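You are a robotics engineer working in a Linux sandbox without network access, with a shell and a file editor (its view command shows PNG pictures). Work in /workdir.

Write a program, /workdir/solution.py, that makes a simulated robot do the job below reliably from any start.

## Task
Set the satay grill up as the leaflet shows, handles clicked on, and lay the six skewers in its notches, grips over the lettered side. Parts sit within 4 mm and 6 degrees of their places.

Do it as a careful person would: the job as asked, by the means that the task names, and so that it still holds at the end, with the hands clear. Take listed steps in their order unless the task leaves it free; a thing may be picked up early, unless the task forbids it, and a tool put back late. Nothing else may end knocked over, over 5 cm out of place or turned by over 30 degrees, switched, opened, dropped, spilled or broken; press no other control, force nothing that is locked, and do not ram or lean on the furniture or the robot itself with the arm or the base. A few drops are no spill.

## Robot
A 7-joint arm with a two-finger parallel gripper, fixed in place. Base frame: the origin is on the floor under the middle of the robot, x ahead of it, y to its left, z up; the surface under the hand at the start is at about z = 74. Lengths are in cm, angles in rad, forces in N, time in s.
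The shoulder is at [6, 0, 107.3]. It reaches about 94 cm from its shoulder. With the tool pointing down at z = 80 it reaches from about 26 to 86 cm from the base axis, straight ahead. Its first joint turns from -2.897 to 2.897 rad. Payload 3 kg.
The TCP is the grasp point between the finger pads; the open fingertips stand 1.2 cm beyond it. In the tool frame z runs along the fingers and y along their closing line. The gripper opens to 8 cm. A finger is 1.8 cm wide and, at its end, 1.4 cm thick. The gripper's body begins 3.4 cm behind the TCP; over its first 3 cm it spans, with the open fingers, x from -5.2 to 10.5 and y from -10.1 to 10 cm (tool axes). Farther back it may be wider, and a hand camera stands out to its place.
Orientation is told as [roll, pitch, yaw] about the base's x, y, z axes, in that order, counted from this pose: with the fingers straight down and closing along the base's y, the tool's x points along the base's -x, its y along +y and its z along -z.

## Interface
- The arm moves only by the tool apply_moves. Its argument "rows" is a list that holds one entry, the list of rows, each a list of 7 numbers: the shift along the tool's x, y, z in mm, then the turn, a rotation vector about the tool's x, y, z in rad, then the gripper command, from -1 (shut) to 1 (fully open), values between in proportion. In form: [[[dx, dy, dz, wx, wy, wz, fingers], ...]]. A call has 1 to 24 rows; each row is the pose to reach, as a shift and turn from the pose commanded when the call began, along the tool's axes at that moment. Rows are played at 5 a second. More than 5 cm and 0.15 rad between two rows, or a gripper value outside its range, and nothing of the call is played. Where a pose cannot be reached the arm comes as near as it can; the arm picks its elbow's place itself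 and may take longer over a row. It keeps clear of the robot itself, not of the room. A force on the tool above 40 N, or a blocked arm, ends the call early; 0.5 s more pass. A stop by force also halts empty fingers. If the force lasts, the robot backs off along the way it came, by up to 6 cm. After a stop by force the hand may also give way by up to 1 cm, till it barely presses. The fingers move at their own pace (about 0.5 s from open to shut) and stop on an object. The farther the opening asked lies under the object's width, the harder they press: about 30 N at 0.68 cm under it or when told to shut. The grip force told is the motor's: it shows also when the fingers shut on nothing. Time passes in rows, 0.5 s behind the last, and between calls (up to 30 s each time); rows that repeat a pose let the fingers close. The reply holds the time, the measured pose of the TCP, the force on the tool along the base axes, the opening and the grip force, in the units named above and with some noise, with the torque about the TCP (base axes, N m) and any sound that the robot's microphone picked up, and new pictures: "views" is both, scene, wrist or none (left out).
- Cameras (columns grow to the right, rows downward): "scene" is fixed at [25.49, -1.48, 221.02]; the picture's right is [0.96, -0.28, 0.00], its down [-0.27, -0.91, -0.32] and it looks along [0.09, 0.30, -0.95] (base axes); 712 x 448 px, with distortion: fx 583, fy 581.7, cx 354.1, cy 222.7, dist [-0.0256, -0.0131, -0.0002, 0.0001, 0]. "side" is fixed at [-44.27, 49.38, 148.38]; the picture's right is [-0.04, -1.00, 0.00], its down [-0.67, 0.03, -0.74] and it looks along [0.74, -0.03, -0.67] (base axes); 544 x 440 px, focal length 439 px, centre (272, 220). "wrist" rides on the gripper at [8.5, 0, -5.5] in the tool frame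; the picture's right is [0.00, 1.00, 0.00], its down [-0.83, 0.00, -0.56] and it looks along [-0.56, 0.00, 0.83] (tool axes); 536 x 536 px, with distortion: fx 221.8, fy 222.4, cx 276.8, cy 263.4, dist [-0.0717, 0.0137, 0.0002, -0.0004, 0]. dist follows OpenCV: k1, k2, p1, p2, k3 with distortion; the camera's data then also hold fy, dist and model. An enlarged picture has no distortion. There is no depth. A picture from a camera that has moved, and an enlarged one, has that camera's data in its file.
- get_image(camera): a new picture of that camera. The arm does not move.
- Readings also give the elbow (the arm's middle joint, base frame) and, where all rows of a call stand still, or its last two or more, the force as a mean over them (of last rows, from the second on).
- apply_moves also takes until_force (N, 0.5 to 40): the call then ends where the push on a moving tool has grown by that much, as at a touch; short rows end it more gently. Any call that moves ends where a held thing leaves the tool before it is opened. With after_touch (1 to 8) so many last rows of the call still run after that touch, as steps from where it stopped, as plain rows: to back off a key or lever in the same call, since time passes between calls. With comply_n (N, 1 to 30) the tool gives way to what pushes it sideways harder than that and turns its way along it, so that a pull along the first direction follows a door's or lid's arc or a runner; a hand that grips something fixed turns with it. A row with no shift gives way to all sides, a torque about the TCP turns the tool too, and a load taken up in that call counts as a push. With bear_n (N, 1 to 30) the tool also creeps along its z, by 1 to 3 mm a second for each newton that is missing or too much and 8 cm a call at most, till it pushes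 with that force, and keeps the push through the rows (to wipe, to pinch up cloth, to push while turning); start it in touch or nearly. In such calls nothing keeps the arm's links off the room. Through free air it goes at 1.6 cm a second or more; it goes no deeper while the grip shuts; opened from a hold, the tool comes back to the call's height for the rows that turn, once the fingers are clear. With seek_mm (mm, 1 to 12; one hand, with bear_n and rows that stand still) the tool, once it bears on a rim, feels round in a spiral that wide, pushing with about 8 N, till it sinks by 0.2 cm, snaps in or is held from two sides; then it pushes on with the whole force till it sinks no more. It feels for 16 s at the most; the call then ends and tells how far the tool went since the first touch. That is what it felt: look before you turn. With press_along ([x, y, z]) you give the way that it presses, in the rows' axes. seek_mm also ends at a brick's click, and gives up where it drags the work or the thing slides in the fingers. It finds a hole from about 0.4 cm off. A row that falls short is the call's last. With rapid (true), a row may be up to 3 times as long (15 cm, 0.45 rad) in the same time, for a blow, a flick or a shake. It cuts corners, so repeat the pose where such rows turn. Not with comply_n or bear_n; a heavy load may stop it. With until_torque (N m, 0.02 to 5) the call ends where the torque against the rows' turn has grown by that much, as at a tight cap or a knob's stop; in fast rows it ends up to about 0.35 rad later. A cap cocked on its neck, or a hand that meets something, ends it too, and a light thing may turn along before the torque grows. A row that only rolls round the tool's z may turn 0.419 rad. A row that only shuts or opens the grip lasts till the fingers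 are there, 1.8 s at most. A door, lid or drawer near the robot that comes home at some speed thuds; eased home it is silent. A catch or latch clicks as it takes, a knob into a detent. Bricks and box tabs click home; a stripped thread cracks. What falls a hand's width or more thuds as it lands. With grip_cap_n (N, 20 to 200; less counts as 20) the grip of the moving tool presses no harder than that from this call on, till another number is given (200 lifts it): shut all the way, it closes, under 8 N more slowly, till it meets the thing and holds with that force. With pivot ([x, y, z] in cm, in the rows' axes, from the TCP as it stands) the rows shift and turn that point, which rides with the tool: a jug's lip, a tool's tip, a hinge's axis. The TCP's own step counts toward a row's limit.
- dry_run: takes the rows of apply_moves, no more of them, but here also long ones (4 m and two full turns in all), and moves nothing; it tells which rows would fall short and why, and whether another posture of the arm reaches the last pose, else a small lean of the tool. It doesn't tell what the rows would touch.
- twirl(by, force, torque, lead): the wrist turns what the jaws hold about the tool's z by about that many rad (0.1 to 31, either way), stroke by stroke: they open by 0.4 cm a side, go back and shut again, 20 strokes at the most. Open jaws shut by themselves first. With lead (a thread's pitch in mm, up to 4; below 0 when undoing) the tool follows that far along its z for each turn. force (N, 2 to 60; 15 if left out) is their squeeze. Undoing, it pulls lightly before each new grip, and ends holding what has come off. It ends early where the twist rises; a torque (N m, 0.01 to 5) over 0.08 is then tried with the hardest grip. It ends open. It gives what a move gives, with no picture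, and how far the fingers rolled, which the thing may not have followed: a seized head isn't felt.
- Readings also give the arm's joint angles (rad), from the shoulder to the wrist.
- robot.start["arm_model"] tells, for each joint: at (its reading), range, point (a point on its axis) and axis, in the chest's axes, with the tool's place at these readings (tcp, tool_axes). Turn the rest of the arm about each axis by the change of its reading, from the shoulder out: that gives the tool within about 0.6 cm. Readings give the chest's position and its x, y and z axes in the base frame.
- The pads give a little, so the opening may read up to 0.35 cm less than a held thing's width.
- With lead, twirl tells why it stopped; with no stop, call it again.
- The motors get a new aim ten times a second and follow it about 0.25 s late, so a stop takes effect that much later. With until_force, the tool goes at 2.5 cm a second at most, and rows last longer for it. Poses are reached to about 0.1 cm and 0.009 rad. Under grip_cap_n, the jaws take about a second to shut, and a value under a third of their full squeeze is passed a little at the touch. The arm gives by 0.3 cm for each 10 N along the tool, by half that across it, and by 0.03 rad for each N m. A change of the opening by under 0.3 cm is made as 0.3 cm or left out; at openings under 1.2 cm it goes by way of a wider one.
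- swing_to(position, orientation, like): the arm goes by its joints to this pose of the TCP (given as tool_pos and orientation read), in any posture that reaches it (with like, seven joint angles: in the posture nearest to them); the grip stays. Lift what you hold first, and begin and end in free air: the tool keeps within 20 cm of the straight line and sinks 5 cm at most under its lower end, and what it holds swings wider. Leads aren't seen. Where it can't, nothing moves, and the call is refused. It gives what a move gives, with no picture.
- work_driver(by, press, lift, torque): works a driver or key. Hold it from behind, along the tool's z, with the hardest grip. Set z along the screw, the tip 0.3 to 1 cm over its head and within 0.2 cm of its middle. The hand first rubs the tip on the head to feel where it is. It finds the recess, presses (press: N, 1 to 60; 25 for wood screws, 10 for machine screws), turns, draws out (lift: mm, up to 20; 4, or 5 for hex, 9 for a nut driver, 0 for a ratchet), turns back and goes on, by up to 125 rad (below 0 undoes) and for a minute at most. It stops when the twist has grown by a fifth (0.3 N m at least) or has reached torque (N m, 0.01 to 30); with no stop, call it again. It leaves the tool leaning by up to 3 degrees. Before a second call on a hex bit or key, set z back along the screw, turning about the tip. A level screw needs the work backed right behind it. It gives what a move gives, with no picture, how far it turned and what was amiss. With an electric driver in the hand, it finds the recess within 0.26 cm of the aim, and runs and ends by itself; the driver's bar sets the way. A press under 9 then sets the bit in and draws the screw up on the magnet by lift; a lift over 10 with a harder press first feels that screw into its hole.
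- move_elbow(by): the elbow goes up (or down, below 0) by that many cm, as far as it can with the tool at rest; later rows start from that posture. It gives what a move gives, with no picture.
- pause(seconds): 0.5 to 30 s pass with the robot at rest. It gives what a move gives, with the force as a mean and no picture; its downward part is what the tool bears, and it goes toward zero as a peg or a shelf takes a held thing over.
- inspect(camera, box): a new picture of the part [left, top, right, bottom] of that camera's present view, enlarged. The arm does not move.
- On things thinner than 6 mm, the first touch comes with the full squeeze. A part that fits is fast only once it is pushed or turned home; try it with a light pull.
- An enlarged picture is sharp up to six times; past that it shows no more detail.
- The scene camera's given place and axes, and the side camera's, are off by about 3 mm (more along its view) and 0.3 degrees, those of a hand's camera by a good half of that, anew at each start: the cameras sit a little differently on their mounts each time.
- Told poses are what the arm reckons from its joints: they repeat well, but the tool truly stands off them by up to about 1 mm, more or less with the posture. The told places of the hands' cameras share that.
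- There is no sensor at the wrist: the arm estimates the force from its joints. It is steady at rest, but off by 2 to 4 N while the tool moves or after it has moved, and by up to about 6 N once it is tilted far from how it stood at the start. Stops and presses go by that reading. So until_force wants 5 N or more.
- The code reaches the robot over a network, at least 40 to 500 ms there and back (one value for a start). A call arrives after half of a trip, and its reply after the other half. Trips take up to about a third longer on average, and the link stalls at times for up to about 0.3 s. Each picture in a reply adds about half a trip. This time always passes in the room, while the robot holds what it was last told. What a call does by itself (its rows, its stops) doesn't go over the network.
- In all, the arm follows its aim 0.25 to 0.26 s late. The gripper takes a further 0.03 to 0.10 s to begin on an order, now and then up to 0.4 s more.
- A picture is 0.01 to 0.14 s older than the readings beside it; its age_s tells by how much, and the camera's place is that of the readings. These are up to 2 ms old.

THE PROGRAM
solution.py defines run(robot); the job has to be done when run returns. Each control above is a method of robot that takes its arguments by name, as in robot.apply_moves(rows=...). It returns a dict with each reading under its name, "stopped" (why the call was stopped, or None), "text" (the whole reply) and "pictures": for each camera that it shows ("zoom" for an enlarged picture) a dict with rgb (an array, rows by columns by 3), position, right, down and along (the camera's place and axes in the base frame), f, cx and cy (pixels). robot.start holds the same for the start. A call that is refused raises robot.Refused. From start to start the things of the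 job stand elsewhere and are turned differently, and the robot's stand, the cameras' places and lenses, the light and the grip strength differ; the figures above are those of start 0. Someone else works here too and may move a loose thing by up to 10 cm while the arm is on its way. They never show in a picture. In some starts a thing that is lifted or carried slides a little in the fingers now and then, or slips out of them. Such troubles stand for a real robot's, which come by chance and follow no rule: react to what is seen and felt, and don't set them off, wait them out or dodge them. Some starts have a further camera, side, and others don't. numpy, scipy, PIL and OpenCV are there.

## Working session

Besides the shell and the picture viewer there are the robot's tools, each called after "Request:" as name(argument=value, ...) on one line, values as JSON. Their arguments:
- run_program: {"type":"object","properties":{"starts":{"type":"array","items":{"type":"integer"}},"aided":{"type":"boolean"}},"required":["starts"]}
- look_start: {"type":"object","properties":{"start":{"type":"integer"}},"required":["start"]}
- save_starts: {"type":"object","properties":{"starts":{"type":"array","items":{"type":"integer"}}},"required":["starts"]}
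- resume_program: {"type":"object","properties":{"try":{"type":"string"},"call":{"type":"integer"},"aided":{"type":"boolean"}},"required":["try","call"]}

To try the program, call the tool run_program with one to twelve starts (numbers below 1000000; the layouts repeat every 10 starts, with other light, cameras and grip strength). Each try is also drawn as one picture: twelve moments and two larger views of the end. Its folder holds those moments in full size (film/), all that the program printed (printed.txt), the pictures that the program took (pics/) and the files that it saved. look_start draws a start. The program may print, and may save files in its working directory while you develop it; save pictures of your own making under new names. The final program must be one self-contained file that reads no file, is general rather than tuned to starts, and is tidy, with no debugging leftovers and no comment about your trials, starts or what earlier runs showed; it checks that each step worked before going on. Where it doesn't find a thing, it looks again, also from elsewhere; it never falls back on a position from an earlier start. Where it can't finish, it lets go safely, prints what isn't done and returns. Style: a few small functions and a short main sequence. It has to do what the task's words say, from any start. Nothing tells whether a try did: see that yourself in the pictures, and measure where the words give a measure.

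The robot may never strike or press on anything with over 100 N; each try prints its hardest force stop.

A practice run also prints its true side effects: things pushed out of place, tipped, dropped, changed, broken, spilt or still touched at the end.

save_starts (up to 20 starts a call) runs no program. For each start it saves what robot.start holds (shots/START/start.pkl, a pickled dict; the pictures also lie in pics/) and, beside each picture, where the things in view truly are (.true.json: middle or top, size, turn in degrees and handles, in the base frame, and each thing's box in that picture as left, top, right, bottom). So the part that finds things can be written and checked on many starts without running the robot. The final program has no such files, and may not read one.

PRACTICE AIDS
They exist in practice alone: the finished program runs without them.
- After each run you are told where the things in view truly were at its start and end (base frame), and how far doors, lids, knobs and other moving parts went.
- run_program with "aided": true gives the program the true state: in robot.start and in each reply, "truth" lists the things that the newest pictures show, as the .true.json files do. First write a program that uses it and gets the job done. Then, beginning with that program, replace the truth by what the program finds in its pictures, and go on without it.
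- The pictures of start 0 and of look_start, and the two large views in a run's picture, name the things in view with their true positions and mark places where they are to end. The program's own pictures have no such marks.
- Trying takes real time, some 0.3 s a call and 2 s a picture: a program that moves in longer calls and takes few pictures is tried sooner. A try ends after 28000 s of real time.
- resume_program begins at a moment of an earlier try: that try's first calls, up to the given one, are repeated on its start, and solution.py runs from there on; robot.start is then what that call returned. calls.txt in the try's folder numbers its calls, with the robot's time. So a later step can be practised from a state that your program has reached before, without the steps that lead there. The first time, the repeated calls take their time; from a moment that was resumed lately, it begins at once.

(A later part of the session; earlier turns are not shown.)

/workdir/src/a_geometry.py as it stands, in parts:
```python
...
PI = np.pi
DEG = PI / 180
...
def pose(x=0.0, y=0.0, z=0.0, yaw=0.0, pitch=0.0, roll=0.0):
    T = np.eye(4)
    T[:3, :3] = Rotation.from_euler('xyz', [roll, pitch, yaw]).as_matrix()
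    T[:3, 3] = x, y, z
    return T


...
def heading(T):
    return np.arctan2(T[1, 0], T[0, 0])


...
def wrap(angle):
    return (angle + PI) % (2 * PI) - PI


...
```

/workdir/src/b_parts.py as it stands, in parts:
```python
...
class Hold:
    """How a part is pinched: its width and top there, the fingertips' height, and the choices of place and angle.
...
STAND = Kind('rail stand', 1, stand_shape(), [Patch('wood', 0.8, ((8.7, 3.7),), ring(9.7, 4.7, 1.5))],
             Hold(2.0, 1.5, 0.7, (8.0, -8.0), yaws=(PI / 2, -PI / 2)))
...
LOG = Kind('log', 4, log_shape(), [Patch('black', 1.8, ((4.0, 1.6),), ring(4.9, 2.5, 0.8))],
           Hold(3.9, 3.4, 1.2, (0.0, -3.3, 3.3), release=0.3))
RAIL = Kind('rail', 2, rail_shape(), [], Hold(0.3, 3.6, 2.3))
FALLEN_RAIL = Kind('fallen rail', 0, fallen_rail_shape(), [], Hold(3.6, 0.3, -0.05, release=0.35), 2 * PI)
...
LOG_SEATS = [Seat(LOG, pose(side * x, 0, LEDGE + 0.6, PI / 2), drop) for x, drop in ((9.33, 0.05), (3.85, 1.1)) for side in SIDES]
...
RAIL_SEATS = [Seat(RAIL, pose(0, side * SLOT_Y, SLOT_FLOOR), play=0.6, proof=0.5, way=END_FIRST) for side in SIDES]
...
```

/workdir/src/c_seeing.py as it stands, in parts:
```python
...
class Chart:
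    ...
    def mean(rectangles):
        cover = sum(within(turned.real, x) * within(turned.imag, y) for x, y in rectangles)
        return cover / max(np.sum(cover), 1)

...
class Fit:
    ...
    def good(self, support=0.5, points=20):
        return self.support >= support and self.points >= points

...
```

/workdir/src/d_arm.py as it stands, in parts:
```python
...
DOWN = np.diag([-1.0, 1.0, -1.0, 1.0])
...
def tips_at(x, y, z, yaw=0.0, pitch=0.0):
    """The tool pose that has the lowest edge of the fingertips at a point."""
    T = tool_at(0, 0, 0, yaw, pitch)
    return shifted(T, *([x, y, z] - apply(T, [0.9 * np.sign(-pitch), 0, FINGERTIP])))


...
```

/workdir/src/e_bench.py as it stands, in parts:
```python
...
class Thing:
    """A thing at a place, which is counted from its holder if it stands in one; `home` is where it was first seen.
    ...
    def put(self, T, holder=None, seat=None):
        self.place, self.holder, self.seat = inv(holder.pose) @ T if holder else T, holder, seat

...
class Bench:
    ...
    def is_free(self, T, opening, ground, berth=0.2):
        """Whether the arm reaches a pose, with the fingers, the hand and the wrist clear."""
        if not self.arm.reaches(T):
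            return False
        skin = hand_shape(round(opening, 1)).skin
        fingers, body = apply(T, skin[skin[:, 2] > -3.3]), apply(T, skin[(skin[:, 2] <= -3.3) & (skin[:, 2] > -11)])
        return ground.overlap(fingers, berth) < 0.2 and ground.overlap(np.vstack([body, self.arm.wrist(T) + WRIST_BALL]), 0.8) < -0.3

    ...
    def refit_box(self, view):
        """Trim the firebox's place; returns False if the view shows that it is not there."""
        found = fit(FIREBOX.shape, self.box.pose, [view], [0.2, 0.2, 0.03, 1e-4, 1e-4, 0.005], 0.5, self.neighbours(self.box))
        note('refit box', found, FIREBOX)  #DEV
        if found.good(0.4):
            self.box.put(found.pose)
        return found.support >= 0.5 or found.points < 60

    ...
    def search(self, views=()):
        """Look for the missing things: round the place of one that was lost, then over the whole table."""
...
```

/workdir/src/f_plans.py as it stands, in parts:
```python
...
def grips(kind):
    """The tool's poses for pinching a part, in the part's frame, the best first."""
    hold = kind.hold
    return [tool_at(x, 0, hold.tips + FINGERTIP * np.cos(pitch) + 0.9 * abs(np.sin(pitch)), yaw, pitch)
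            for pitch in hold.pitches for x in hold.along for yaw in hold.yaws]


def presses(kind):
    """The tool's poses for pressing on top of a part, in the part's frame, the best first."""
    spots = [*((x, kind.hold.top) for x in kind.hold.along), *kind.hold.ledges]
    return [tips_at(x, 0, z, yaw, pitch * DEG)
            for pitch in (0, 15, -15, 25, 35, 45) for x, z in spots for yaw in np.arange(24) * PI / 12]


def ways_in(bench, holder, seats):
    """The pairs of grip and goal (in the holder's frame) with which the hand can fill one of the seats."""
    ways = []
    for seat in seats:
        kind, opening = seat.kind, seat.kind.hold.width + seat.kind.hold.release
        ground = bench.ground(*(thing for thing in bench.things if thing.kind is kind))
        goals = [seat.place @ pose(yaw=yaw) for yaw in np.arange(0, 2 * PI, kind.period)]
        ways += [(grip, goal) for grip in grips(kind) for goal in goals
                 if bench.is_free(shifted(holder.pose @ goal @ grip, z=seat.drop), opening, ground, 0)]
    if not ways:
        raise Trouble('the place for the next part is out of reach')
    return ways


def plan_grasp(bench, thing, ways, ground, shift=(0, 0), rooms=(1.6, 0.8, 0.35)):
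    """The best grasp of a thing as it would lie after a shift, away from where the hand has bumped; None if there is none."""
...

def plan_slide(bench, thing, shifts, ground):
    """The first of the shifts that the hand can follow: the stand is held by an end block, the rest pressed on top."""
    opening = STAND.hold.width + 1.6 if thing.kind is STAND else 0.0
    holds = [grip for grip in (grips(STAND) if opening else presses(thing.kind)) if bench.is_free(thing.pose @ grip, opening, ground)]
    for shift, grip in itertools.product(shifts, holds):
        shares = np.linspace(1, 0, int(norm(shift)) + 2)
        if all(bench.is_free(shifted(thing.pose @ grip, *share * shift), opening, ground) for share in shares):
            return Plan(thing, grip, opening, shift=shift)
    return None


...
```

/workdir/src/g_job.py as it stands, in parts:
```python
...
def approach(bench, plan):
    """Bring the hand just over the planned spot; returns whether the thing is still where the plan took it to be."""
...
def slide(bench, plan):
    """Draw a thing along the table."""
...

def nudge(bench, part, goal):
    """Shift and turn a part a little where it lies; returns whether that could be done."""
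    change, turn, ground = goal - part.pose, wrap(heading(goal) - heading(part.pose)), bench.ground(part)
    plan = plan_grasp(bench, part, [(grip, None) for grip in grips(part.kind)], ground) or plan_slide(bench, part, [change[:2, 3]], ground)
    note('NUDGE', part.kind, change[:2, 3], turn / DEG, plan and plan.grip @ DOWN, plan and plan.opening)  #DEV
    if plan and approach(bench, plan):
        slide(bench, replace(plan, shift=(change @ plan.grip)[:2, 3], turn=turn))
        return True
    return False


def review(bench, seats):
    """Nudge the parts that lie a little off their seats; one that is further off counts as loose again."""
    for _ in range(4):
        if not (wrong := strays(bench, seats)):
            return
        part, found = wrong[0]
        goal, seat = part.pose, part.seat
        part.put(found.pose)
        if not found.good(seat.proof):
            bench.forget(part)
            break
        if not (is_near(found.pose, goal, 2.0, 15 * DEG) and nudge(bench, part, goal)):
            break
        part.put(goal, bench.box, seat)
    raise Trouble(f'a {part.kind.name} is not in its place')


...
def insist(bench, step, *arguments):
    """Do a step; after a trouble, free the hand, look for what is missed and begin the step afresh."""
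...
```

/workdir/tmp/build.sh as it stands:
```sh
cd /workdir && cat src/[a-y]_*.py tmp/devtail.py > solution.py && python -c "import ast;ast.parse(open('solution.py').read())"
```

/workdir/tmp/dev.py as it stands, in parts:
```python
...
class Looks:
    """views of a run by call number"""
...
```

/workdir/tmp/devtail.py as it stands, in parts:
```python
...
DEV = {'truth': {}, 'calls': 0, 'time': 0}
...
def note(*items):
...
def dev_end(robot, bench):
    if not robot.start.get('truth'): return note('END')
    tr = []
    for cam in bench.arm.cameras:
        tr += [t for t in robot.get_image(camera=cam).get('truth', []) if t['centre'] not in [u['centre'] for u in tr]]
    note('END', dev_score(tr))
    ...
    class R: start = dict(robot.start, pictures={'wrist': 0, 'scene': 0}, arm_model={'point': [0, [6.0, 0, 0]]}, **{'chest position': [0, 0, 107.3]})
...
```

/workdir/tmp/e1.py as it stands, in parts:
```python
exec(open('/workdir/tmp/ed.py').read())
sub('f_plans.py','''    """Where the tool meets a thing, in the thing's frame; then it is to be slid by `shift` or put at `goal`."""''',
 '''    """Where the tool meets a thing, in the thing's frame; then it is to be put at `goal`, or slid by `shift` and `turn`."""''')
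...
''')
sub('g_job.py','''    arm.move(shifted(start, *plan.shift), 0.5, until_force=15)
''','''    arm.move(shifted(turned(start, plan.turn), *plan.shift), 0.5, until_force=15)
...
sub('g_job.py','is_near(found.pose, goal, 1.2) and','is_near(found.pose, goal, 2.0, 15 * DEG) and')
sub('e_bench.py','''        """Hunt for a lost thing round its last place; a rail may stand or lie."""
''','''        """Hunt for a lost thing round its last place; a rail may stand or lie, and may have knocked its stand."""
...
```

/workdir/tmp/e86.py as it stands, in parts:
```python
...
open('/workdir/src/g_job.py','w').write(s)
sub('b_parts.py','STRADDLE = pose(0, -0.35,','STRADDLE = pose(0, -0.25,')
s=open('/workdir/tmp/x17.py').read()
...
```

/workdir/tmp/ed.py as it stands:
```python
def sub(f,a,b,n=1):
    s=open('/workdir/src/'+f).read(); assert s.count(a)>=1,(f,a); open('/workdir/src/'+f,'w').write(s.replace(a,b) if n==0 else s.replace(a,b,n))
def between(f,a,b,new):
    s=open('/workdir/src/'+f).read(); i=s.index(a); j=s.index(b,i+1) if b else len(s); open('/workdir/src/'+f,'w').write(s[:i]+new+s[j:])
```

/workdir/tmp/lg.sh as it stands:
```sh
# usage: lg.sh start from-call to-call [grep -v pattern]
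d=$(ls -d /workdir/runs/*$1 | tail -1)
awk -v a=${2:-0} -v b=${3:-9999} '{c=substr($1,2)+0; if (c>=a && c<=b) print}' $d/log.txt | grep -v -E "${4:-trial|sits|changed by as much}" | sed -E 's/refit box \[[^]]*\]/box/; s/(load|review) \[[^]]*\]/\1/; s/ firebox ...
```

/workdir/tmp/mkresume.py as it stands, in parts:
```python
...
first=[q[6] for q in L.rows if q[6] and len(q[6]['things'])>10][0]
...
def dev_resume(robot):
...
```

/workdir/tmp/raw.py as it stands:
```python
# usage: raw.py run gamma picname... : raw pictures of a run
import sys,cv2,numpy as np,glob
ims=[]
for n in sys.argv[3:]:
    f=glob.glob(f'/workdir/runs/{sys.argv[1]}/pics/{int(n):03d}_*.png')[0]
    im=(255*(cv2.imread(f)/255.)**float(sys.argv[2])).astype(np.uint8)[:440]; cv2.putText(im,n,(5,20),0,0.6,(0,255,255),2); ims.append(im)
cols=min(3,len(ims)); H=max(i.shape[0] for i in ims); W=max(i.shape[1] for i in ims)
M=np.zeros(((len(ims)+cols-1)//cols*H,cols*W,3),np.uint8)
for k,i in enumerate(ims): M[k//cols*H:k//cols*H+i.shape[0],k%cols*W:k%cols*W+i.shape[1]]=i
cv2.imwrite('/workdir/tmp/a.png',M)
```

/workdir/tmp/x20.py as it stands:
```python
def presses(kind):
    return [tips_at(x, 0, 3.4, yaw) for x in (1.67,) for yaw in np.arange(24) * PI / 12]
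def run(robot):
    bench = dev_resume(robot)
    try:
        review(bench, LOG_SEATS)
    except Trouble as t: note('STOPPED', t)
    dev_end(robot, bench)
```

```bash
cd /workdir; W=200 sh tmp/lg.sh 082_start213 0 400 'trial|sits|changed by|refit box|locate' | head -50
```

```text
[1] review s=0.87 n=118 err=[0. -0.1 0. -0.5] log off [0.09 0.36 0. -6.7 0.01 0.03]
[1] review s=0.97 n=143 err=[0. 0.1 0. -0.6] log off [-0.01 -0.12 0. -0.76 -0.03 0.01]
[1] review s=0.88 n=179 err=[0. -0.1 0. -0.2] log off [-0.01 0.2 0. -0.4 -0.01 0.]
[3] review s=0.92 n=228 err=[0.1 -0.1 0. -0.6] log off [0.07 0.44 0.01 -6.81 0. 0.1]
[3] NUDGE log [-0.08 -0.44] 6.811 [1.67 0. 4.6 0. 0. 0.] 0.000
[15] review s=0.90 n=119 err=[0. -0.1 0. 0.2] log off [0.07 0.28 0. -5.98 0.01 0.02]
[15] review s=0.95 n=143 err=[-0.1 0. 0. -0.7] log off [-0.01 -0.1 0. -0.9 -0.03 0.01]
[15] review s=0.85 n=179 err=[0. 0. 0. -0.3] log off [0. 0.21 0. -0.44 -0.01 0.]
[17] review s=0.92 n=229 err=[0. -0.1 0. 0.2] log off [0.04 0.35 0.01 -6.1 0.02 0.06]
[17] NUDGE log [-0.05 -0.35] 6.101 [1.67 0. 4.6 0. 0. 0.] 0.000
[30] review s=0.88 n=120 err=[0. -0.1 0. -0.3] log off [0.06 0.25 0. -5.53 0.01 0.02]
[30] review s=0.96 n=143 err=[0. 0.1 0. -0.8] log off [-0.02 -0.11 0. -0.98 -0.04 0.01]
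[30] review s=0.88 n=179 err=[0. -0.1 0. -0.2] log off [-0.01 0.21 0. -0.45 -0.01 0.]
[32] review s=0.92 n=229 err=[0. -0.1 0. -0.4] log off [0.07 0.33 0.01 -5.69 0. 0.09]
[32] NUDGE log [-0.08 -0.32] 5.693 [1.67 0. 4.6 0. 0. 0.] 0.000
[44] review s=0.87 n=123 err=[0.1 0. 0. 0.2] log off [0.08 0.24 0. -5.04 -0.01 0.02]
[44] review s=0.94 n=143 err=[-0.1 0.1 0. -0.7] log off [-0.01 -0.11 0. -0.89 -0.03 0.01]
[44] review s=0.82 n=179 err=[0. 0. 0. -0.2] log off [0.01 0.21 0. -0.44 -0.01 0.]
[46] review s=0.91 n=230 err=[0.1 -0.1 0. 0.2] log off [0.06 0.3 0.01 -5.09 0. 0.07]
[46] NUDGE log [-0.07 -0.3] 5.090 [1.67 0. 4.6 0. 0. 0.] 0.000
[56] STOPPED a log is not in its place
[56] END worst 40.94 log-9 [-0.2 0. 0.] a-4 t0; log4 [5.5 0. 0.] a0 t0; rail0 [-3.2 -6.1 -7.7] a1 t0; rail0 [-3.2 -18.7 -7.7] a1 t0; vege-7 [9.3 18. -10.3] a-71 t0
```

```bash
cd /workdir; sed -i 's/(1.67,)/(-1.67,)/' tmp/x20.py; python tmp/mkresume.py 080_start213 167 tmp/x20.py
```

```text
(no output)
```

Request:
resume_program(try="080_start213", call=167, aided=true)

```text
start 213: the program ran to its end; ended at 292 s after 19 calls; force stops 0; side effects: none; picture: runs/083_start213/film.png
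truly, at the start (base frame, cm): grill firebox middle [52.0, 14.6, 79.1], turned -92.0 degrees; fire grate middle [53.0, 41.7, 76.2], turned 0.0 degrees; charcoal log middle [44.5, 60.5, 75.7], turned -143.0 degrees; charcoal log middle [71.4, 32.0, 75.7], turned 77.0 degrees; charcoal log middle [56.3, 57.9, 75.7], turned -175.0 degrees; charcoal log middle [66.7, 57.7, 75.7], turned 74.0 degrees; notched rail middle [35.3, 18.3, 76.3], turned -91.0 degrees; notched rail middle [39.7, 18.2, 76.3], turned -91.0 degrees; shrimp skewer middle [36.0, -12.8, 75.5], turned 2.0 degrees; vegetable skewer middle [69.2, 13.7, 74.8], turned -163.0 degrees; shrimp skewer middle [42.3, -18.3, 75.5], turned -3.0 degrees; shrimp skewer middle [47.4, -18.5, 75.5], turned -3.0 degrees; vegetable skewer middle [60.3, -21.4, 75.6], turned 2.0 degrees; shrimp skewer middle [52.5, -18.7, 75.5], turned -3.0 degrees; grill handle middle [34.4, 48.6, 75.2], turned -21.0 degrees; grill handle middle [33.1, 63.1, 75.2], turned 53.0 degrees
truly, at the end (base frame, cm): grill firebox middle [52.0, 14.6, 79.1], turned -92.0 degrees; fire grate middle [52.0, 14.7, 80.4], turned -92.0 degrees; charcoal log middle [52.3, 24.0, 80.5], turned 86.0 degrees; charcoal log middle [51.7, 5.2, 80.5], turned -92.0 degrees; charcoal log middle [52.1, 18.7, 80.5], turned 88.0 degrees; charcoal log middle [66.7, 57.7, 75.7], turned 74.0 degrees; notched rail middle [35.3, 18.3, 76.3], turned -91.0 degrees; notched rail middle [39.7, 18.2, 76.3], turned -91.0 degrees; shrimp skewer middle [36.0, -12.8, 75.5], turned 2.0 degrees; vegetable skewer middle [69.2, 13.7, 74.8], turned -163.0 degrees; shrimp skewer middle [42.3, -18.3, 75.5], turned -3.0 degrees; shrimp skewer middle [47.4, -18.5, 75.5], turned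 -3.0 degrees; vegetable skewer middle [60.3, -21.4, 75.6], turned 2.0 degrees; shrimp skewer middle [52.5, -18.7, 75.5], turned -3.0 degrees; grill handle middle [52.5, 30.9, 81.7], turned -91.0 degrees; grill handle middle [51.6, -1.7, 81.7], turned -91.0 degrees
```

```bash
cd /workdir; W=200 sh tmp/lg.sh 083_start213 0 400 'trial|sits|refit box|locate' | head -50
```

```text
[1] review s=0.87 n=118 err=[0. -0.1 0. -0.5] log off [0.09 0.36 0. -6.7 0.01 0.03]
[1] review s=0.97 n=143 err=[0. 0.1 0. -0.6] log off [-0.01 -0.12 0. -0.76 -0.03 0.01]
[1] review s=0.88 n=179 err=[0. -0.1 0. -0.2] log off [-0.01 0.2 0. -0.4 -0.01 0.]
[3] review s=0.92 n=228 err=[0.1 -0.1 0. -0.6] log off [0.07 0.44 0.01 -6.84 0. 0.09]
[3] NUDGE log [-0.09 -0.43] 6.838 [-1.67 0. 4.6 0. 0. 0.] 0.000
[10] reply stopped in row 17: the force on the tool changed by as much as was asked; the commanded pose now lies on the row's line, as far along as the tool got at [50.7 24.56 83.43 171.46 0. -179.77]
[16] review s=0.92 n=136 err=[0. -0.1 0. 0.1] log off [-0.02 0.05 0. -2.12 -0.01 0.02]
[16] review s=0.97 n=143 err=[0. 0.1 0. -0.8] log off [-0.01 -0.1 0. -0.97 -0.03 0.02]
[16] review s=0.86 n=179 err=[0. -0.1 0. -0.3] log off [0. 0.21 0. -0.47 -0.01 0.]
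[16] END worst 40.94 log4 [5.5 0. 0.] a0 t0; rail0 [-3.2 -6.1 -7.7] a1 t0; rail0 [-3.2 -18.7 -7.7] a1 t0; vege-7 [9.3 18. -10.3] a-71 t0; shri-11 [36.8 -15.2 -9.5] a94 t0
```

```bash
cd /workdir; cat > tmp/e2.py <<'E'
exec(open('/workdir/tmp/ed.py').read())
between('f_plans.py','def presses(','def ways_in(','''def presses(hold, spots=()):
    """The tool's poses for pressing on a part at these places (x, z) or at any, in the part's frame, the best first."""
    spots = spots or [*((x, hold.top) for x in hold.along), *hold.ledges]
    return [tips_at(x, 0, z, yaw, pitch * DEG)
            for pitch in (0, 15, -15, 25, 35, 45) for x, z in spots for yaw in np.arange(24) * PI / 12]


''')
between('f_plans.py','def plan_slide(','    for shift, grip in itertools','''def plan_slide(bench, thing, shifts, ground, spots=()):
    """The first of the shifts that the hand can follow: the stand is held by an end block, the rest pressed on top."""
    opening, holds = (STAND.hold.width + 1.6, grips(STAND)) if thing.kind is STAND else (0.0, presses(thing.kind.hold, spots))
    holds = [grip for grip in holds if bench.is_free(thing.pose @ grip, opening, ground)]
''')
sub('b_parts.py','''Hold(3.9, 3.4, 1.2, (0.0, -3.3, 3.3), release=0.3))''','''Hold(3.9, 3.4, 1.2, (0.0, -3.3, 3.3), release=0.3, ledges=((-1.67, 3.4), (1.67, 3.4))))''')
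between('g_job.py','def nudge(','def review(','''def nudge(bench, part, goal):
    """Shift and turn a part a little, pinched or else pressed where it is furthest off; returns whether that could be done."""
    change, turn, ground = goal - part.pose, wrap(heading(goal) - heading(part.pose)), bench.ground(part)
    ledges = sorted(part.kind.hold.ledges, key=lambda ledge: -norm(change @ [ledge[0], 0, ledge[1], 1]))
    plan = (plan_grasp(bench, part, [(grip, None) for grip in grips(part.kind)], ground)
            or plan_slide(bench, part, [change[:2, 3]], ground, ledges))
    note('NUDGE', part.kind, change[:2, 3], turn / DEG, plan and plan.grip @ DOWN, plan and plan.opening)  #DEV
    if plan and approach(bench, plan):
        slide(bench, replace(plan, shift=(change @ plan.grip)[:2, 3], turn=turn))
        return True
    return False


''')
E
python tmp/e2.py; grep -n "presses(" src/*.py tmp/devtail.py; cat > tmp/x20.py <<'E'
def run(robot):
    bench = dev_resume(robot)
    try:
        review(bench, LOG_SEATS)
        insist(bench, fill, LOG_SEATS)
    except Trouble as t: note('STOPPED', t)
    dev_end(robot, bench)
E
python tmp/mkresume.py 080_start213 167 tmp/x20.py
```

```text
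src/f_plans.py:27:def presses(hold, spots=()):
src/f_plans.py:79:    opening, holds = (STAND.hold.width + 1.6, grips(STAND)) if thing.kind is STAND else (0.0, presses(thing.kind.hold, spots))
```

Request:
resume_program(try="080_start213", call=167, aided=true)

```text
start 213: the program ran to its end; ended at 388 s after 87 calls; force stops 1, the hardest at 40 N; side effects: none; picture: runs/084_start213/film.png
truly, at the start (base frame, cm): grill firebox middle [52.0, 14.6, 79.1], turned -92.0 degrees; fire grate middle [53.0, 41.7, 76.2], turned 0.0 degrees; charcoal log middle [44.5, 60.5, 75.7], turned -143.0 degrees; charcoal log middle [71.4, 32.0, 75.7], turned 77.0 degrees; charcoal log middle [56.3, 57.9, 75.7], turned -175.0 degrees; charcoal log middle [66.7, 57.7, 75.7], turned 74.0 degrees; notched rail middle [35.3, 18.3, 76.3], turned -91.0 degrees; notched rail middle [39.7, 18.2, 76.3], turned -91.0 degrees; shrimp skewer middle [36.0, -12.8, 75.5], turned 2.0 degrees; vegetable skewer middle [69.2, 13.7, 74.8], turned -163.0 degrees; shrimp skewer middle [42.3, -18.3, 75.5], turned -3.0 degrees; shrimp skewer middle [47.4, -18.5, 75.5], turned -3.0 degrees; vegetable skewer middle [60.3, -21.4, 75.6], turned 2.0 degrees; shrimp skewer middle [52.5, -18.7, 75.5], turned -3.0 degrees; grill handle middle [34.4, 48.6, 75.2], turned -21.0 degrees; grill handle middle [33.1, 63.1, 75.2], turned 53.0 degrees
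truly, at the end (base frame, cm): grill firebox middle [52.0, 14.6, 79.1], turned -92.0 degrees; fire grate middle [52.0, 14.7, 80.4], turned -92.0 degrees; charcoal log middle [52.3, 24.1, 80.5], turned 86.0 degrees; charcoal log middle [51.7, 5.2, 80.5], turned -92.0 degrees; charcoal log middle [52.1, 18.7, 80.5], turned 88.0 degrees; charcoal log middle [51.8, 10.9, 80.5], turned -92.0 degrees; notched rail middle [35.3, 18.3, 76.3], turned -91.0 degrees; notched rail middle [39.7, 18.2, 76.3], turned -91.0 degrees; shrimp skewer middle [36.0, -12.8, 75.5], turned 2.0 degrees; vegetable skewer middle [69.2, 13.7, 74.8], turned -163.0 degrees; shrimp skewer middle [42.3, -18.3, 75.5], turned -3.0 degrees; shrimp skewer middle [47.4, -18.5, 75.5], turned -3.0 degrees; vegetable skewer middle [60.3, -21.4, 75.6], turned 2.0 degrees; shrimp skewer middle [52.5, -18.7, 75.5], turned -3.0 degrees; grill handle middle [52.5, 30.9, 81.7], turned -91.0 degrees; grill handle middle [51.6, -1.7, 81.7], turned -91.0 degrees
```

```bash
cd /workdir; W=200 sh tmp/lg.sh 084_start213 0 400 'trial|sits|refit box|locate|load' | head -50; cat > tmp/x21.py <<'E'
def run(robot):
    bench = dev_resume(robot)
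    for t in bench.things:
        if t.kind in (RAIL, FALLEN_RAIL) and not t.seat: bench.things.remove(t)
    bench.held = None
    bench.missing = [Thing(RAIL, pose(28.2, 29.8, 82.7, -44 * DEG), was_lost=True)]
    try:
        insist(bench, fill, RAIL_SEATS)
        insist(bench, return_stand)
    except Trouble as t: note('STOPPED', t)
    dev_end(robot, bench)
E
python - <<'E'
exec(open('/workdir/tmp/dev.py').read())
print([c for c in Looks('080_start219').calls if 325<c<360])
E
sed -n 333,345p runs/080_start219/calls.txt
```

```text
[1] review s=0.87 n=118 err=[0. -0.1 0. -0.5] log off [0.09 0.36 0. -6.7 0.01 0.03]
[1] review s=0.97 n=143 err=[0. 0.1 0. -0.6] log off [-0.01 -0.12 0. -0.76 -0.03 0.01]
[1] review s=0.88 n=179 err=[0. -0.1 0. -0.2] log off [-0.01 0.2 0. -0.4 -0.01 0.]
[3] review s=0.92 n=228 err=[0.1 -0.1 0. -0.6] log off [0.07 0.44 0.01 -6.81 0. 0.1]
[3] NUDGE log [-0.08 -0.44] 6.807 [-1.67 0. 4.6 0. 0. 0.] 0.000
[10] reply stopped in row 17: the force on the tool changed by as much as was asked; the commanded pose now lies on the row's line, as far along as the tool got at [50.65 24.57 83.42 171.52 0.4 179.94
[12] reply stopped in row 2: the force on the tool passed its limit at 40 N (the readings are from after the stop) at [50.64 24.61 83.41 172.32 0.17 179.89] off [-0.08 0.67 0. 0. 0. 0.1] F [0.8, -0.5,
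[16] review s=0.90 n=118 err=[0. -0.1 0. -0.5] log off [0.12 0.37 0. -6.72 0.01 0.04]
[16] review s=0.96 n=143 err=[0. 0. 0. -0.7] log off [-0.01 -0.11 0. -0.85 -0.02 0.01]
[16] review s=0.85 n=179 err=[0. 0. 0. -0.3] log off [0. 0.21 0. -0.44 -0.01 0.]
[18] review s=0.93 n=228 err=[0.1 -0.1 0. -0.6] log off [0.09 0.42 0.01 -6.83 0. 0.09]
[18] NUDGE log [-0.11 -0.42] 6.827 [-1.67 0. 4.6 0. 0. 0.] 0.000
[25] reply stopped in row 17: the force on the tool changed by as much as was asked; the commanded pose now lies on the row's line, as far along as the tool got at [50.78 24.62 83.42 171.12 -0.17 179.
[31] review s=0.89 n=125 err=[0. -0.1 0. -0.3] log off [0.02 0.29 0. -4.49 -0.02 0.02]
[31] review s=0.94 n=143 err=[0. 0.1 0. -0.5] log off [-0.01 -0.1 0. -0.71 -0.03 0.01]
[31] review s=0.86 n=179 err=[0. -0.1 0. -0.2] log off [-0.02 0.21 0. -0.43 -0.01 0.]
[33] review s=0.93 n=229 err=[0. -0.1 0. -0.4] log off [0.02 0.37 0.01 -4.62 -0.01 0.07]
[33] NUDGE log [-0.03 -0.37] 4.623 [-1.67 0. 4.6 0. 0. 0.] 0.000
[40] reply stopped in row 19: the force on the tool changed by as much as was asked; the commanded pose now lies on the row's line, as far along as the tool got at [50.67 24.5 83.41 173.18 0.11 -179.8
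[46] review s=0.91 n=136 err=[0. 0. 0. -0.4] log off [0.03 0.11 0. -2.6 -0.01 0.02]
[46] review s=0.96 n=143 err=[0. 0. 0. -0.7] log off [-0.01 -0.11 0. -0.85 -0.03 0.01]
[46] review s=0.86 n=179 err=[0. 0. 0. -0.3] log off [0. 0.21 0. -0.47 -0.02 0.]
[46] PLAN log [66.75 57.68 74.03 163.24 -0.04 0.01] grip [2.82 -0.28 4.79 30. 15. 0.] 0.000 [-5.84 -1.37]
[54] reply stopped in row 18: the force on the tool changed by as much as was asked; the commanded pose now lies on the row's line, as far along as the tool got at [64.1 58.78 78.81 13.96 -15.18 180.]
[57] PLAN log [60.83 56.34 74.04 164.35 0.01 -0.02] grip [3.3 0. 2.4 0. 0. 0.] 5.500 None
[65] pinch log -0.006 3.800 32.200
[76] lowered -0.072
[84] review s=0.90 n=179 err=[0. 0. 0. -0.1] log off [-0.07 0.04 0. -0.31 -0.03 -0.01]
[84] review s=0.90 n=136 err=[0. 0. 0. -0.4] log off [0.04 0.11 0. -2.61 -0.02 0.01]
[84] review s=0.97 n=143 err=[0. 0.1 0. -0.6] log off [-0.02 -0.12 0. -0.84 -0.04 0.01]
[84] review s=0.86 n=179 err=[0. -0.1 0. -0.3] log off [-0.01 0.21 0. -0.46 -0.01 0.]
[84] END worst 40.94 rail0 [-3.2 -6.1 -7.7] a1 t0; rail0 [-3.2 -18.7 -7.7] a1 t0; vege-7 [9.3 18. -10.3] a-71 t0; shri-11 [36.8 -15.2 -9.5] a94 t0; shri-2 [27.8 -15.2 -9.5] a94 t0
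[327, 329, 340, 342, 344, 347, 349, 351, 354, 356, 358]
333 531.0 s apply_moves
334 532.3 s apply_moves
335 533.5 s apply_moves
336 534.8 s apply_moves
337 536.6 s apply_moves
338 542.1 s apply_moves
339 542.9 s apply_moves
340 543.1 s get_image
341 547.5 s apply_moves
342 547.6 s get_image
343 552.0 s apply_moves
344 552.1 s get_image
345 587.6 s apply_moves
```

```bash
cd /workdir; cat > solution.py <<'E'
def run(robot):
    r = robot.start
    print(r['tool_pos'], r['orientation'], r['opening'], r['force'])
    print([(t['centre'], t['yaw'], t['tilt']) for t in robot.get_image(camera='wrist')['truth'] if 'log' in t['name']])
E
grep -E '^\[(15[4-9]|16[0-6]) ' runs/080_start213/log.txt | grep -v -E 'trial' | cut -c1-220
```

```text
[154 253s] load [52.09 18.57 86.27 -2.12 -0.03 0.11] s=0.70 n=88 err=[-0.1 0. 0.1 -0.1] log moved [0.02 -0.05 0.01 -0.34 0.08 0.]
[154 253s] refit box [52. 14.66 74.04 -91.86 0. 0.] s=0.84 n=181 err=[-0.1 0. 0. 0.1] firebox
[156 255s] load [52.03 18.54 84.9 -2.16 -0.04 0.1] s=0.64 n=88 err=[0. 0. 0.1 -0.2] log moved [-0.09 0.07 -0.01 -0.05 0. -0.02]
[156 255s] refit box [52.01 14.71 74.01 -91.86 0. 0.] s=0.90 n=156 err=[-0.1 0. 0. 0.1] firebox
[159 259s] load [52.14 18.5 79.93 -2.22 0.09 0.1] s=0.73 n=66 err=[0. 0. 0. -0.2] log moved [0.01 -0.04 0. 0. 0.01 0.01]
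[159 259s] refit box [52.05 14.79 74.02 -91.89 0. 0.] s=0.66 n=42 err=[-0.2 0. 0. 0.1] firebox
[159 259s] lowered 0.027
[159 259s] sits [-0.03 -0.14 0.02] [0.1 0.09 -0.33]
```

Request:
resume_program(try="080_start213", call=160, aided=true)

```text
start 213: the program ran to its end; ended at 261 s after 1 calls; force stops 0; side effects: sg coal2 is still touched; picture: runs/085_start213/film.png
truly, at the start (base frame, cm): grill firebox middle [52.0, 14.6, 79.1], turned -92.0 degrees; fire grate middle [53.0, 41.7, 76.2], turned 0.0 degrees; charcoal log middle [44.5, 60.5, 75.7], turned -143.0 degrees; charcoal log middle [71.4, 32.0, 75.7], turned 77.0 degrees; charcoal log middle [56.3, 57.9, 75.7], turned -175.0 degrees; charcoal log middle [66.7, 57.7, 75.7], turned 74.0 degrees; notched rail middle [35.3, 18.3, 76.3], turned -91.0 degrees; notched rail middle [39.7, 18.2, 76.3], turned -91.0 degrees; shrimp skewer middle [36.0, -12.8, 75.5], turned 2.0 degrees; vegetable skewer middle [69.2, 13.7, 74.8], turned -163.0 degrees; shrimp skewer middle [42.3, -18.3, 75.5], turned -3.0 degrees; shrimp skewer middle [47.4, -18.5, 75.5], turned -3.0 degrees; vegetable skewer middle [60.3, -21.4, 75.6], turned 2.0 degrees; shrimp skewer middle [52.5, -18.7, 75.5], turned -3.0 degrees; grill handle middle [34.4, 48.6, 75.2], turned -21.0 degrees; grill handle middle [33.1, 63.1, 75.2], turned 53.0 degrees
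truly, at the end (base frame, cm): grill firebox middle [52.0, 14.6, 79.1], turned -92.0 degrees; fire grate middle [52.0, 14.7, 80.4], turned -92.0 degrees; charcoal log middle [52.2, 24.0, 80.5], turned 88.0 degrees; charcoal log middle [51.7, 5.2, 80.5], turned -92.0 degrees; charcoal log middle [52.1, 18.6, 81.5], turned 88.0 degrees; charcoal log middle [66.7, 57.7, 75.7], turned 74.0 degrees; notched rail middle [35.3, 18.3, 76.3], turned -91.0 degrees; notched rail middle [39.7, 18.2, 76.3], turned -91.0 degrees; shrimp skewer middle [36.0, -12.8, 75.5], turned 2.0 degrees; vegetable skewer middle [69.2, 13.7, 74.8], turned -163.0 degrees; shrimp skewer middle [42.3, -18.3, 75.5], turned -3.0 degrees; shrimp skewer middle [47.4, -18.5, 75.5], turned -3.0 degrees; vegetable skewer middle [60.3, -21.4, 75.6], turned 2.0 degrees; shrimp skewer middle [52.5, -18.7, 75.5], turned -3.0 degrees; grill handle middle [52.5, 30.9, 81.7], turned -91.0 degrees; grill handle middle [51.6, -1.7, 81.7], turned -91.0 degrees
[48.9, 18.74, 82.24] [-0.007, 0.002, -0.021] 3.8 [0.1, 0.2, -2.3]
[([52.2, 24.0, 80.5], 88.0, 0), ([51.7, 5.2, 80.5], -92.0, 0), ([52.1, 18.6, 81.5], 88.0, 1), ([66.7, 57.7, 75.7], 74.0, 0)]
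```

Request:
resume_program(try="080_start213", call=162, aided=true)

```text
start 213: the program ran to its end; ended at 262 s after 1 calls; force stops 0; side effects: sg coal2 is still touched; picture: runs/086_start213/film.png
truly, at the start (base frame, cm): grill firebox middle [52.0, 14.6, 79.1], turned -92.0 degrees; fire grate middle [53.0, 41.7, 76.2], turned 0.0 degrees; charcoal log middle [44.5, 60.5, 75.7], turned -143.0 degrees; charcoal log middle [71.4, 32.0, 75.7], turned 77.0 degrees; charcoal log middle [56.3, 57.9, 75.7], turned -175.0 degrees; charcoal log middle [66.7, 57.7, 75.7], turned 74.0 degrees; notched rail middle [35.3, 18.3, 76.3], turned -91.0 degrees; notched rail middle [39.7, 18.2, 76.3], turned -91.0 degrees; shrimp skewer middle [36.0, -12.8, 75.5], turned 2.0 degrees; vegetable skewer middle [69.2, 13.7, 74.8], turned -163.0 degrees; shrimp skewer middle [42.3, -18.3, 75.5], turned -3.0 degrees; shrimp skewer middle [47.4, -18.5, 75.5], turned -3.0 degrees; vegetable skewer middle [60.3, -21.4, 75.6], turned 2.0 degrees; shrimp skewer middle [52.5, -18.7, 75.5], turned -3.0 degrees; grill handle middle [34.4, 48.6, 75.2], turned -21.0 degrees; grill handle middle [33.1, 63.1, 75.2], turned 53.0 degrees
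truly, at the end (base frame, cm): grill firebox middle [52.0, 14.6, 79.1], turned -92.0 degrees; fire grate middle [52.0, 14.7, 80.4], turned -92.0 degrees; charcoal log middle [52.2, 24.0, 80.5], turned 88.0 degrees; charcoal log middle [51.7, 5.2, 80.5], turned -92.0 degrees; charcoal log middle [52.1, 18.7, 81.6], turned 88.0 degrees; charcoal log middle [66.7, 57.7, 75.7], turned 74.0 degrees; notched rail middle [35.3, 18.3, 76.3], turned -91.0 degrees; notched rail middle [39.7, 18.2, 76.3], turned -91.0 degrees; shrimp skewer middle [36.0, -12.8, 75.5], turned 2.0 degrees; vegetable skewer middle [69.2, 13.7, 74.8], turned -163.0 degrees; shrimp skewer middle [42.3, -18.3, 75.5], turned -3.0 degrees; shrimp skewer middle [47.4, -18.5, 75.5], turned -3.0 degrees; vegetable skewer middle [60.3, -21.4, 75.6], turned 2.0 degrees; shrimp skewer middle [52.5, -18.7, 75.5], turned -3.0 degrees; grill handle middle [52.5, 30.9, 81.7], turned -91.0 degrees; grill handle middle [51.6, -1.7, 81.7], turned -91.0 degrees
[48.92, 18.84, 82.25] [0.002, -0.007, -0.031] 3.8 [0.1, 0.2, -0.9]
[([52.2, 24.0, 80.5], 88.0, 0), ([51.7, 5.2, 80.5], -92.0, 0), ([52.1, 18.7, 81.6], 88.0, 0), ([66.7, 57.7, 75.7], 74.0, 0)]
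```

```bash
cd /workdir; cat > tmp/t82.py <<'E'
import glob,re,numpy as np
rows=[]
for f in sorted(glob.glob('runs/0[5-8]*_start*/log.txt')):
    seq=[];kind=None
    for l in open(f):
        m=re.search(r'\] load .*\] (?:tilt=\d+ )?([a-z ]+) moved',l)
        if m: kind=m.group(1)
        m=re.search(r'refit box \[([^\]]*)\] s=([\d.]+) n=(\d+)',l)
        if m: seq.append((np.array(m.group(1).split(),float),float(m.group(2)),int(m.group(3)),kind)); kind=None
    if len(seq)<20: continue
    ref=np.median([p for p,s,n,k in seq if k is None and n>150],axis=0)
    if np.abs([p-ref for p,s,n,k in seq if k is None and n>150])[:,:2].max()>0.2: continue
    a=np.radians(ref[3]); R=np.array([[np.cos(a),np.sin(a)],[-np.sin(a),np.cos(a)]])
    for (p0,*_),(p,s,n,k) in zip(seq,seq[1:]):
        if k and s>=0.4 and n>=20: rows.append((k,n,*np.abs(R@(p0-ref)[:2]),*np.abs(R@(p-ref)[:2])))
for k in sorted({r[0] for r in rows}):
    for lo,hi in ((20,40),(40,60),(60,100),(100,999)):
        A=np.array([r[2:] for r in rows if r[0]==k and lo<=r[1]<hi])
        if len(A)>5: print(f'{k:17s}',lo,hi,len(A),'before x,y / after x,y: rms',np.sqrt((A**2).mean(0)).round(3),'99%',np.percentile(A,99,axis=0).round(2))
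E
python tmp/t82.py
```

```text
grate             20 40 60 before x,y / after x,y: rms [0.038 0.059 0.038 0.075] 99% [0.11 0.1  0.11 0.15]
grate             40 60 6 before x,y / after x,y: rms [0.047 0.041 0.028 0.051] 99% [0.1  0.08 0.05 0.1 ]
grate             60 100 13 before x,y / after x,y: rms [0.087 0.087 0.049 0.065] 99% [0.18 0.13 0.13 0.13]
grate             100 999 101 before x,y / after x,y: rms [0.059 0.07  0.038 0.064] 99% [0.15 0.17 0.1  0.1 ]
handle            20 40 36 before x,y / after x,y: rms [0.067 0.048 0.073 0.055] 99% [0.16 0.12 0.2  0.15]
handle            40 60 97 before x,y / after x,y: rms [0.068 0.07  0.07  0.069] 99% [0.16 0.19 0.18 0.19]
handle            60 100 194 before x,y / after x,y: rms [0.063 0.061 0.067 0.066] 99% [0.15 0.16 0.16 0.16]
log               20 40 83 before x,y / after x,y: rms [0.054 0.052 0.101 0.077] 99% [0.18 0.12 0.25 0.16]
log               40 60 105 before x,y / after x,y: rms [0.031 0.071 0.049 0.089] 99% [0.1  0.13 0.13 0.15]
log               60 100 98 before x,y / after x,y: rms [0.069 0.06  0.061 0.062] 99% [0.2  0.13 0.18 0.14]
log               100 999 472 before x,y / after x,y: rms [0.031 0.04  0.044 0.06 ] 99% [0.12 0.11 0.13 0.12]
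rail              40 60 65 before x,y / after x,y: rms [0.073 0.046 0.074 0.046] 99% [0.16 0.11 0.16 0.12]
rail              60 100 194 before x,y / after x,y: rms [0.043 0.049 0.058 0.055] 99% [0.14 0.12 0.15 0.13]
rail              100 999 137 before x,y / after x,y: rms [0.024 0.045 0.034 0.064] 99% [0.07 0.1  0.1  0.11]
shrimp skewer     40 60 30 before x,y / after x,y: rms [0.069 0.101 0.073 0.119] 99% [0.13 0.19 0.14 0.2 ]
shrimp skewer     60 100 243 before x,y / after x,y: rms [0.064 0.085 0.072 0.103] 99% [0.17 0.16 0.19 0.17]
shrimp skewer     100 999 356 before x,y / after x,y: rms [0.039 0.089 0.052 0.114] 99% [0.11 0.17 0.13 0.18]
vegetable skewer  20 40 26 before x,y / after x,y: rms [0.075 0.056 0.073 0.07 ] 99% [0.15 0.12 0.15 0.14]
vegetable skewer  40 60 21 before x,y / after x,y: rms [0.043 0.06  0.073 0.095] 99% [0.11 0.11 0.15 0.17]
vegetable skewer  60 100 89 before x,y / after x,y: rms [0.062 0.087 0.076 0.112] 99% [0.17 0.19 0.17 0.19]
vegetable skewer  100 999 179 before x,y / after x,y: rms [0.047 0.093 0.053 0.105] 99% [0.13 0.16 0.18 0.16]
```

```bash
cd /workdir; python - <<'E'
exec(open('/workdir/tmp/ed.py').read())
sub('e_bench.py','''        if found.good(0.4):
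            self.box.put(found.pose)
        return''','''        if found.good(0.4, 60):
            self.box.put(found.pose)
        return''')
E
python tmp/mkresume.py 080_start219 329 tmp/x21.py
```

```text
(no output)
```

Request:
resume_program(try="080_start219", call=336, aided=true)

```text
start 219: the program ran to its end; ended at 693 s after 88 calls; force stops 0; side effects: none; picture: runs/087_start219/film.png
truly, at the start (base frame, cm): grill firebox middle [39.6, 45.7, 79.1], turned 137.0 degrees; fire grate middle [15.9, 58.4, 76.2], turned 41.0 degrees; charcoal log middle [-11.6, 60.9, 75.7], turned 38.0 degrees; charcoal log middle [-1.9, 75.0, 75.7], turned 41.0 degrees; charcoal log middle [35.2, 78.9, 75.7], turned 78.0 degrees; charcoal log middle [17.1, 80.9, 75.7], turned -49.0 degrees; notched rail middle [23.8, 24.9, 76.3], turned -44.0 degrees; notched rail middle [26.9, 28.0, 76.3], turned -44.0 degrees; shrimp skewer middle [46.9, 5.8, 75.5], turned 45.0 degrees; vegetable skewer middle [61.2, 20.3, 75.6], turned 45.0 degrees; shrimp skewer middle [50.5, 9.4, 75.5], turned 45.0 degrees; shrimp skewer middle [54.0, 13.0, 75.5], turned 45.0 degrees; vegetable skewer middle [75.8, 29.5, 74.9], turned 101.0 degrees; shrimp skewer middle [57.6, 16.7, 75.5], turned 45.0 degrees; grill handle middle [6.2, 63.3, 75.2], turned 143.0 degrees; grill handle middle [21.5, 41.7, 75.2], turned -137.0 degrees
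truly, at the end (base frame, cm): grill firebox middle [39.6, 45.7, 79.1], turned 137.0 degrees; fire grate middle [39.7, 45.7, 80.4], turned 137.0 degrees; charcoal log middle [46.3, 39.2, 80.5], turned 136.0 degrees; charcoal log middle [32.7, 52.1, 80.5], turned 137.0 degrees; charcoal log middle [36.7, 48.4, 80.5], turned 137.0 degrees; charcoal log middle [42.4, 43.0, 80.5], turned 136.0 degrees; notched rail middle [43.9, 50.3, 84.0], turned -43.0 degrees; notched rail middle [38.6, 38.0, 82.9], turned -44.0 degrees; shrimp skewer middle [46.9, 5.8, 75.5], turned 45.0 degrees; vegetable skewer middle [61.2, 20.3, 75.6], turned 45.0 degrees; shrimp skewer middle [50.5, 9.4, 75.5], turned 45.0 degrees; shrimp skewer middle [54.0, 13.0, 75.5], turned 45.0 degrees; vegetable skewer middle [75.8, 29.5, 74.9], turned 101.0 degrees; shrimp skewer middle [57.6, 16.7, 75.5], turned 45.0 degrees; grill handle middle [51.4, 34.5, 81.7], turned -42.0 degrees; grill handle middle [27.7, 56.9, 81.7], turned -44.0 degrees
```

```bash
cd /workdir; W=170 sh tmp/lg.sh 087_start219 0 400 'trial|sits|refit box|locate|load|changed by' | head -50
```

```text
[8] finds rail []
[8] RUMMAGED [27.92 28.71 75.21 -45.01 -0.32 -29.34] s=0.41 n=1263 err=[0.4 -1.8 2.9 0.] tilt=90 rail
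[8] RUMMAGED [28.91 30.26 74.12 -45.01 -0.08 2.52] s=0.98 n=664 fallen rail
[8] resting [28.91 30.26 74.09 -45.01 -0.04 0.04] s=0.97 n=668 fallen rail
[8] PLAN fallen rail [28.91 30.26 74.09 -45.01 -0.04 0.04] grip [0. 0. 1.5 75. 0. 0.] 0.000 [-16.26 16.27]
[20] PLAN fallen rail [12.67 46.47 74.1 -45. -0.03 0.04] grip [0. 0. 1.15 180. 0. 0.] 5.200 None
[25] PLAN fallen rail [12.17 47.45 74.09 -44.76 0.05 0.05] grip [0. 0. 1.15 180. 0. 0.] 5.200 None
[33] pinch fallen rail 0.098 3.550 38.300
[50] carried opening 3.570 force 18.100 [([24.8, 32.5, 76.4], 135.0, 90)]
[50] side [0. -4. 0. 0. 0. 0.]
[54] tipped opening 3.990 force 0.400 [([25.1, 32.8, 75.2], 134.0, 53)]
[54] [-1.2, -0.3, -0.5]
[56] narrowed opening 1.700 force 0.000 [([25.0, 32.6, 75.8], 133.0, 1)]
[56] [-1.9, 0.7, 2.8]
[59] centred opening 1.700 force 0.100 [([25.0, 32.6, 75.8], 133.0, 0)]
[61] pinched opening 0.270 force 37.100 [([25.2, 32.8, 75.8], 135.0, 0)]
[61] STOOD UP 0.270 37.100 [0. 0. 3.5 180. 0. 180.]
[78] lowered -0.006
[83] review s=0.67 n=398 err=[0.1 -0.1 0.1 -0.1] rail off [0. 0.11 0. 0.4 0.01 -0.07]
[83] review s=0.76 n=400 err=[-4.6 -0.3 1.2 2.2] tilt=18 rail off [0. 0.19 0. 1.65 0.01 -0.02]
[85] review s=0.72 n=792 err=[0.1 0. 0.1 -0.3] rail off [0.07 0.1 0. 0.23 0.01 -0.05]
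[85] review s=0.72 n=748 err=[-4.8 -0.3 1.2 2.2] tilt=18 rail off [0.26 0.23 0. 1.75 -0.01 -0.01]
[85] END worst 43.77 rail0 [-4.5 0. -1.1] a-1 t18; vege-7 [-24. 3.8 -9.5] a-92 t0; shri-11 [-19.3 8.8 -9.5] a-92 t0; shri-2 [-28.3 8.8 -9.5] a-92 t0; vege7 [-37.5 3.8 -9.
```

```bash
cd /workdir; W=170 sh tmp/lg.sh 087_start219 8 85 'trial|sits|refit box|changed by|review|opening' | head -50; ls runs/087_start219/pics | grep png | tr '\n' ' '; grep -n "fallen\|def dev_truth" -A3 tmp/devtail.py | head -40
```

```text
[8] finds rail []
[8] RUMMAGED [27.92 28.71 75.21 -45.01 -0.32 -29.34] s=0.41 n=1263 err=[0.4 -1.8 2.9 0.] tilt=90 rail
[8] RUMMAGED [28.91 30.26 74.12 -45.01 -0.08 2.52] s=0.98 n=664 fallen rail
[8] resting [28.91 30.26 74.09 -45.01 -0.04 0.04] s=0.97 n=668 fallen rail
[8] PLAN fallen rail [28.91 30.26 74.09 -45.01 -0.04 0.04] grip [0. 0. 1.5 75. 0. 0.] 0.000 [-16.26 16.27]
[12] locate [28.83 30.32 74.09 -45.06 -0.01 0.05] s=0.93 n=216 fallen rail
[14] locate [28.89 30.34 74.1 -45. -0.03 0.04] s=0.89 n=190 fallen rail
[20] PLAN fallen rail [12.67 46.47 74.1 -45. -0.03 0.04] grip [0. 0. 1.15 180. 0. 0.] 5.200 None
[23] locate [12.91 46.8 74.09 -44.88 0. 0.04] s=0.55 n=246 fallen rail
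[25] locate [12.17 47.45 74.09 -44.76 0.05 0.05] s=0.74 n=240 fallen rail
[25] PLAN fallen rail [12.17 47.45 74.09 -44.76 0.05 0.05] grip [0. 0. 1.15 180. 0. 0.] 5.200 None
[28] locate [12.21 47.43 74.09 -44.86 0.07 0.05] s=0.78 n=244 fallen rail
[30] locate [12.14 47.45 74.08 -44.74 0.1 0.05] s=0.76 n=230 fallen rail
[33] pinch fallen rail 0.098 3.550 38.300
[37] load s=0.95 n=150 fallen rail moved [-0.06 -0.01 0.01 0.01 -0.05 0.02]
[38] locate [24.97 26.18 74.14 135.14 -0.12 -0.14] s=0.88 n=66 rail stand
[50] side [0. -4. 0. 0. 0. 0.]
[54] [-1.2, -0.3, -0.5]
[56] [-1.9, 0.7, 2.8]
[61] STOOD UP 0.270 37.100 [0. 0. 3.5 180. 0. 180.]
[66] load s=0.98 n=227 err=[-4.5 0.1 0.2 -0.5] rail moved [-0.02 0.02 0. -0.19 0.01 0.01]
[68] load s=0.97 n=225 err=[-4.5 0. 0.3 -0.5] rail moved [-0.02 0.05 0. 0.02 0. -0.01]
[78] load s=0.78 n=223 err=[-4.6 0. -0.4 0.4] tilt=8 rail moved [-0.01 -0.06 0. 0.28 0.01 0.02]
[78] lowered -0.006
[85] END worst 43.77 rail0 [-4.5 0. -1.1] a-1 t18; vege-7 [-24. 3.8 -9.5] a-92 t0; shri-11 [-19.3 8.8 -9.5] a-92 t0; shri-2 [-28.3 8.8 -9.5] a-92 t0; vege7 [-37.5 3.8 -9.
382_wrist.png 384_wrist.png 387_wrist.png 392_wrist.png 394_wrist.png 403_wrist.png 405_wrist.png 408_wrist.png 410_wrist.png 418_wrist.png 419_wrist.png 431_side.png 436_side.png 438_side.png 441_side.png 443_side.png 448_wrist.png 450_wrist.png 460_wrist.png 466_wrist.png 468_wrist.png 469_wrist.png 470_scene.png 53:def dev_truth(reply):
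54-    new = reply.get('truth') or []
55-    if new:
56-        DEV['truth'] = new
```

```bash
cd /workdir; python tmp/raw.py 087_start219 0.8 384 394 403 408 448 466
```

```text
(no output)
```

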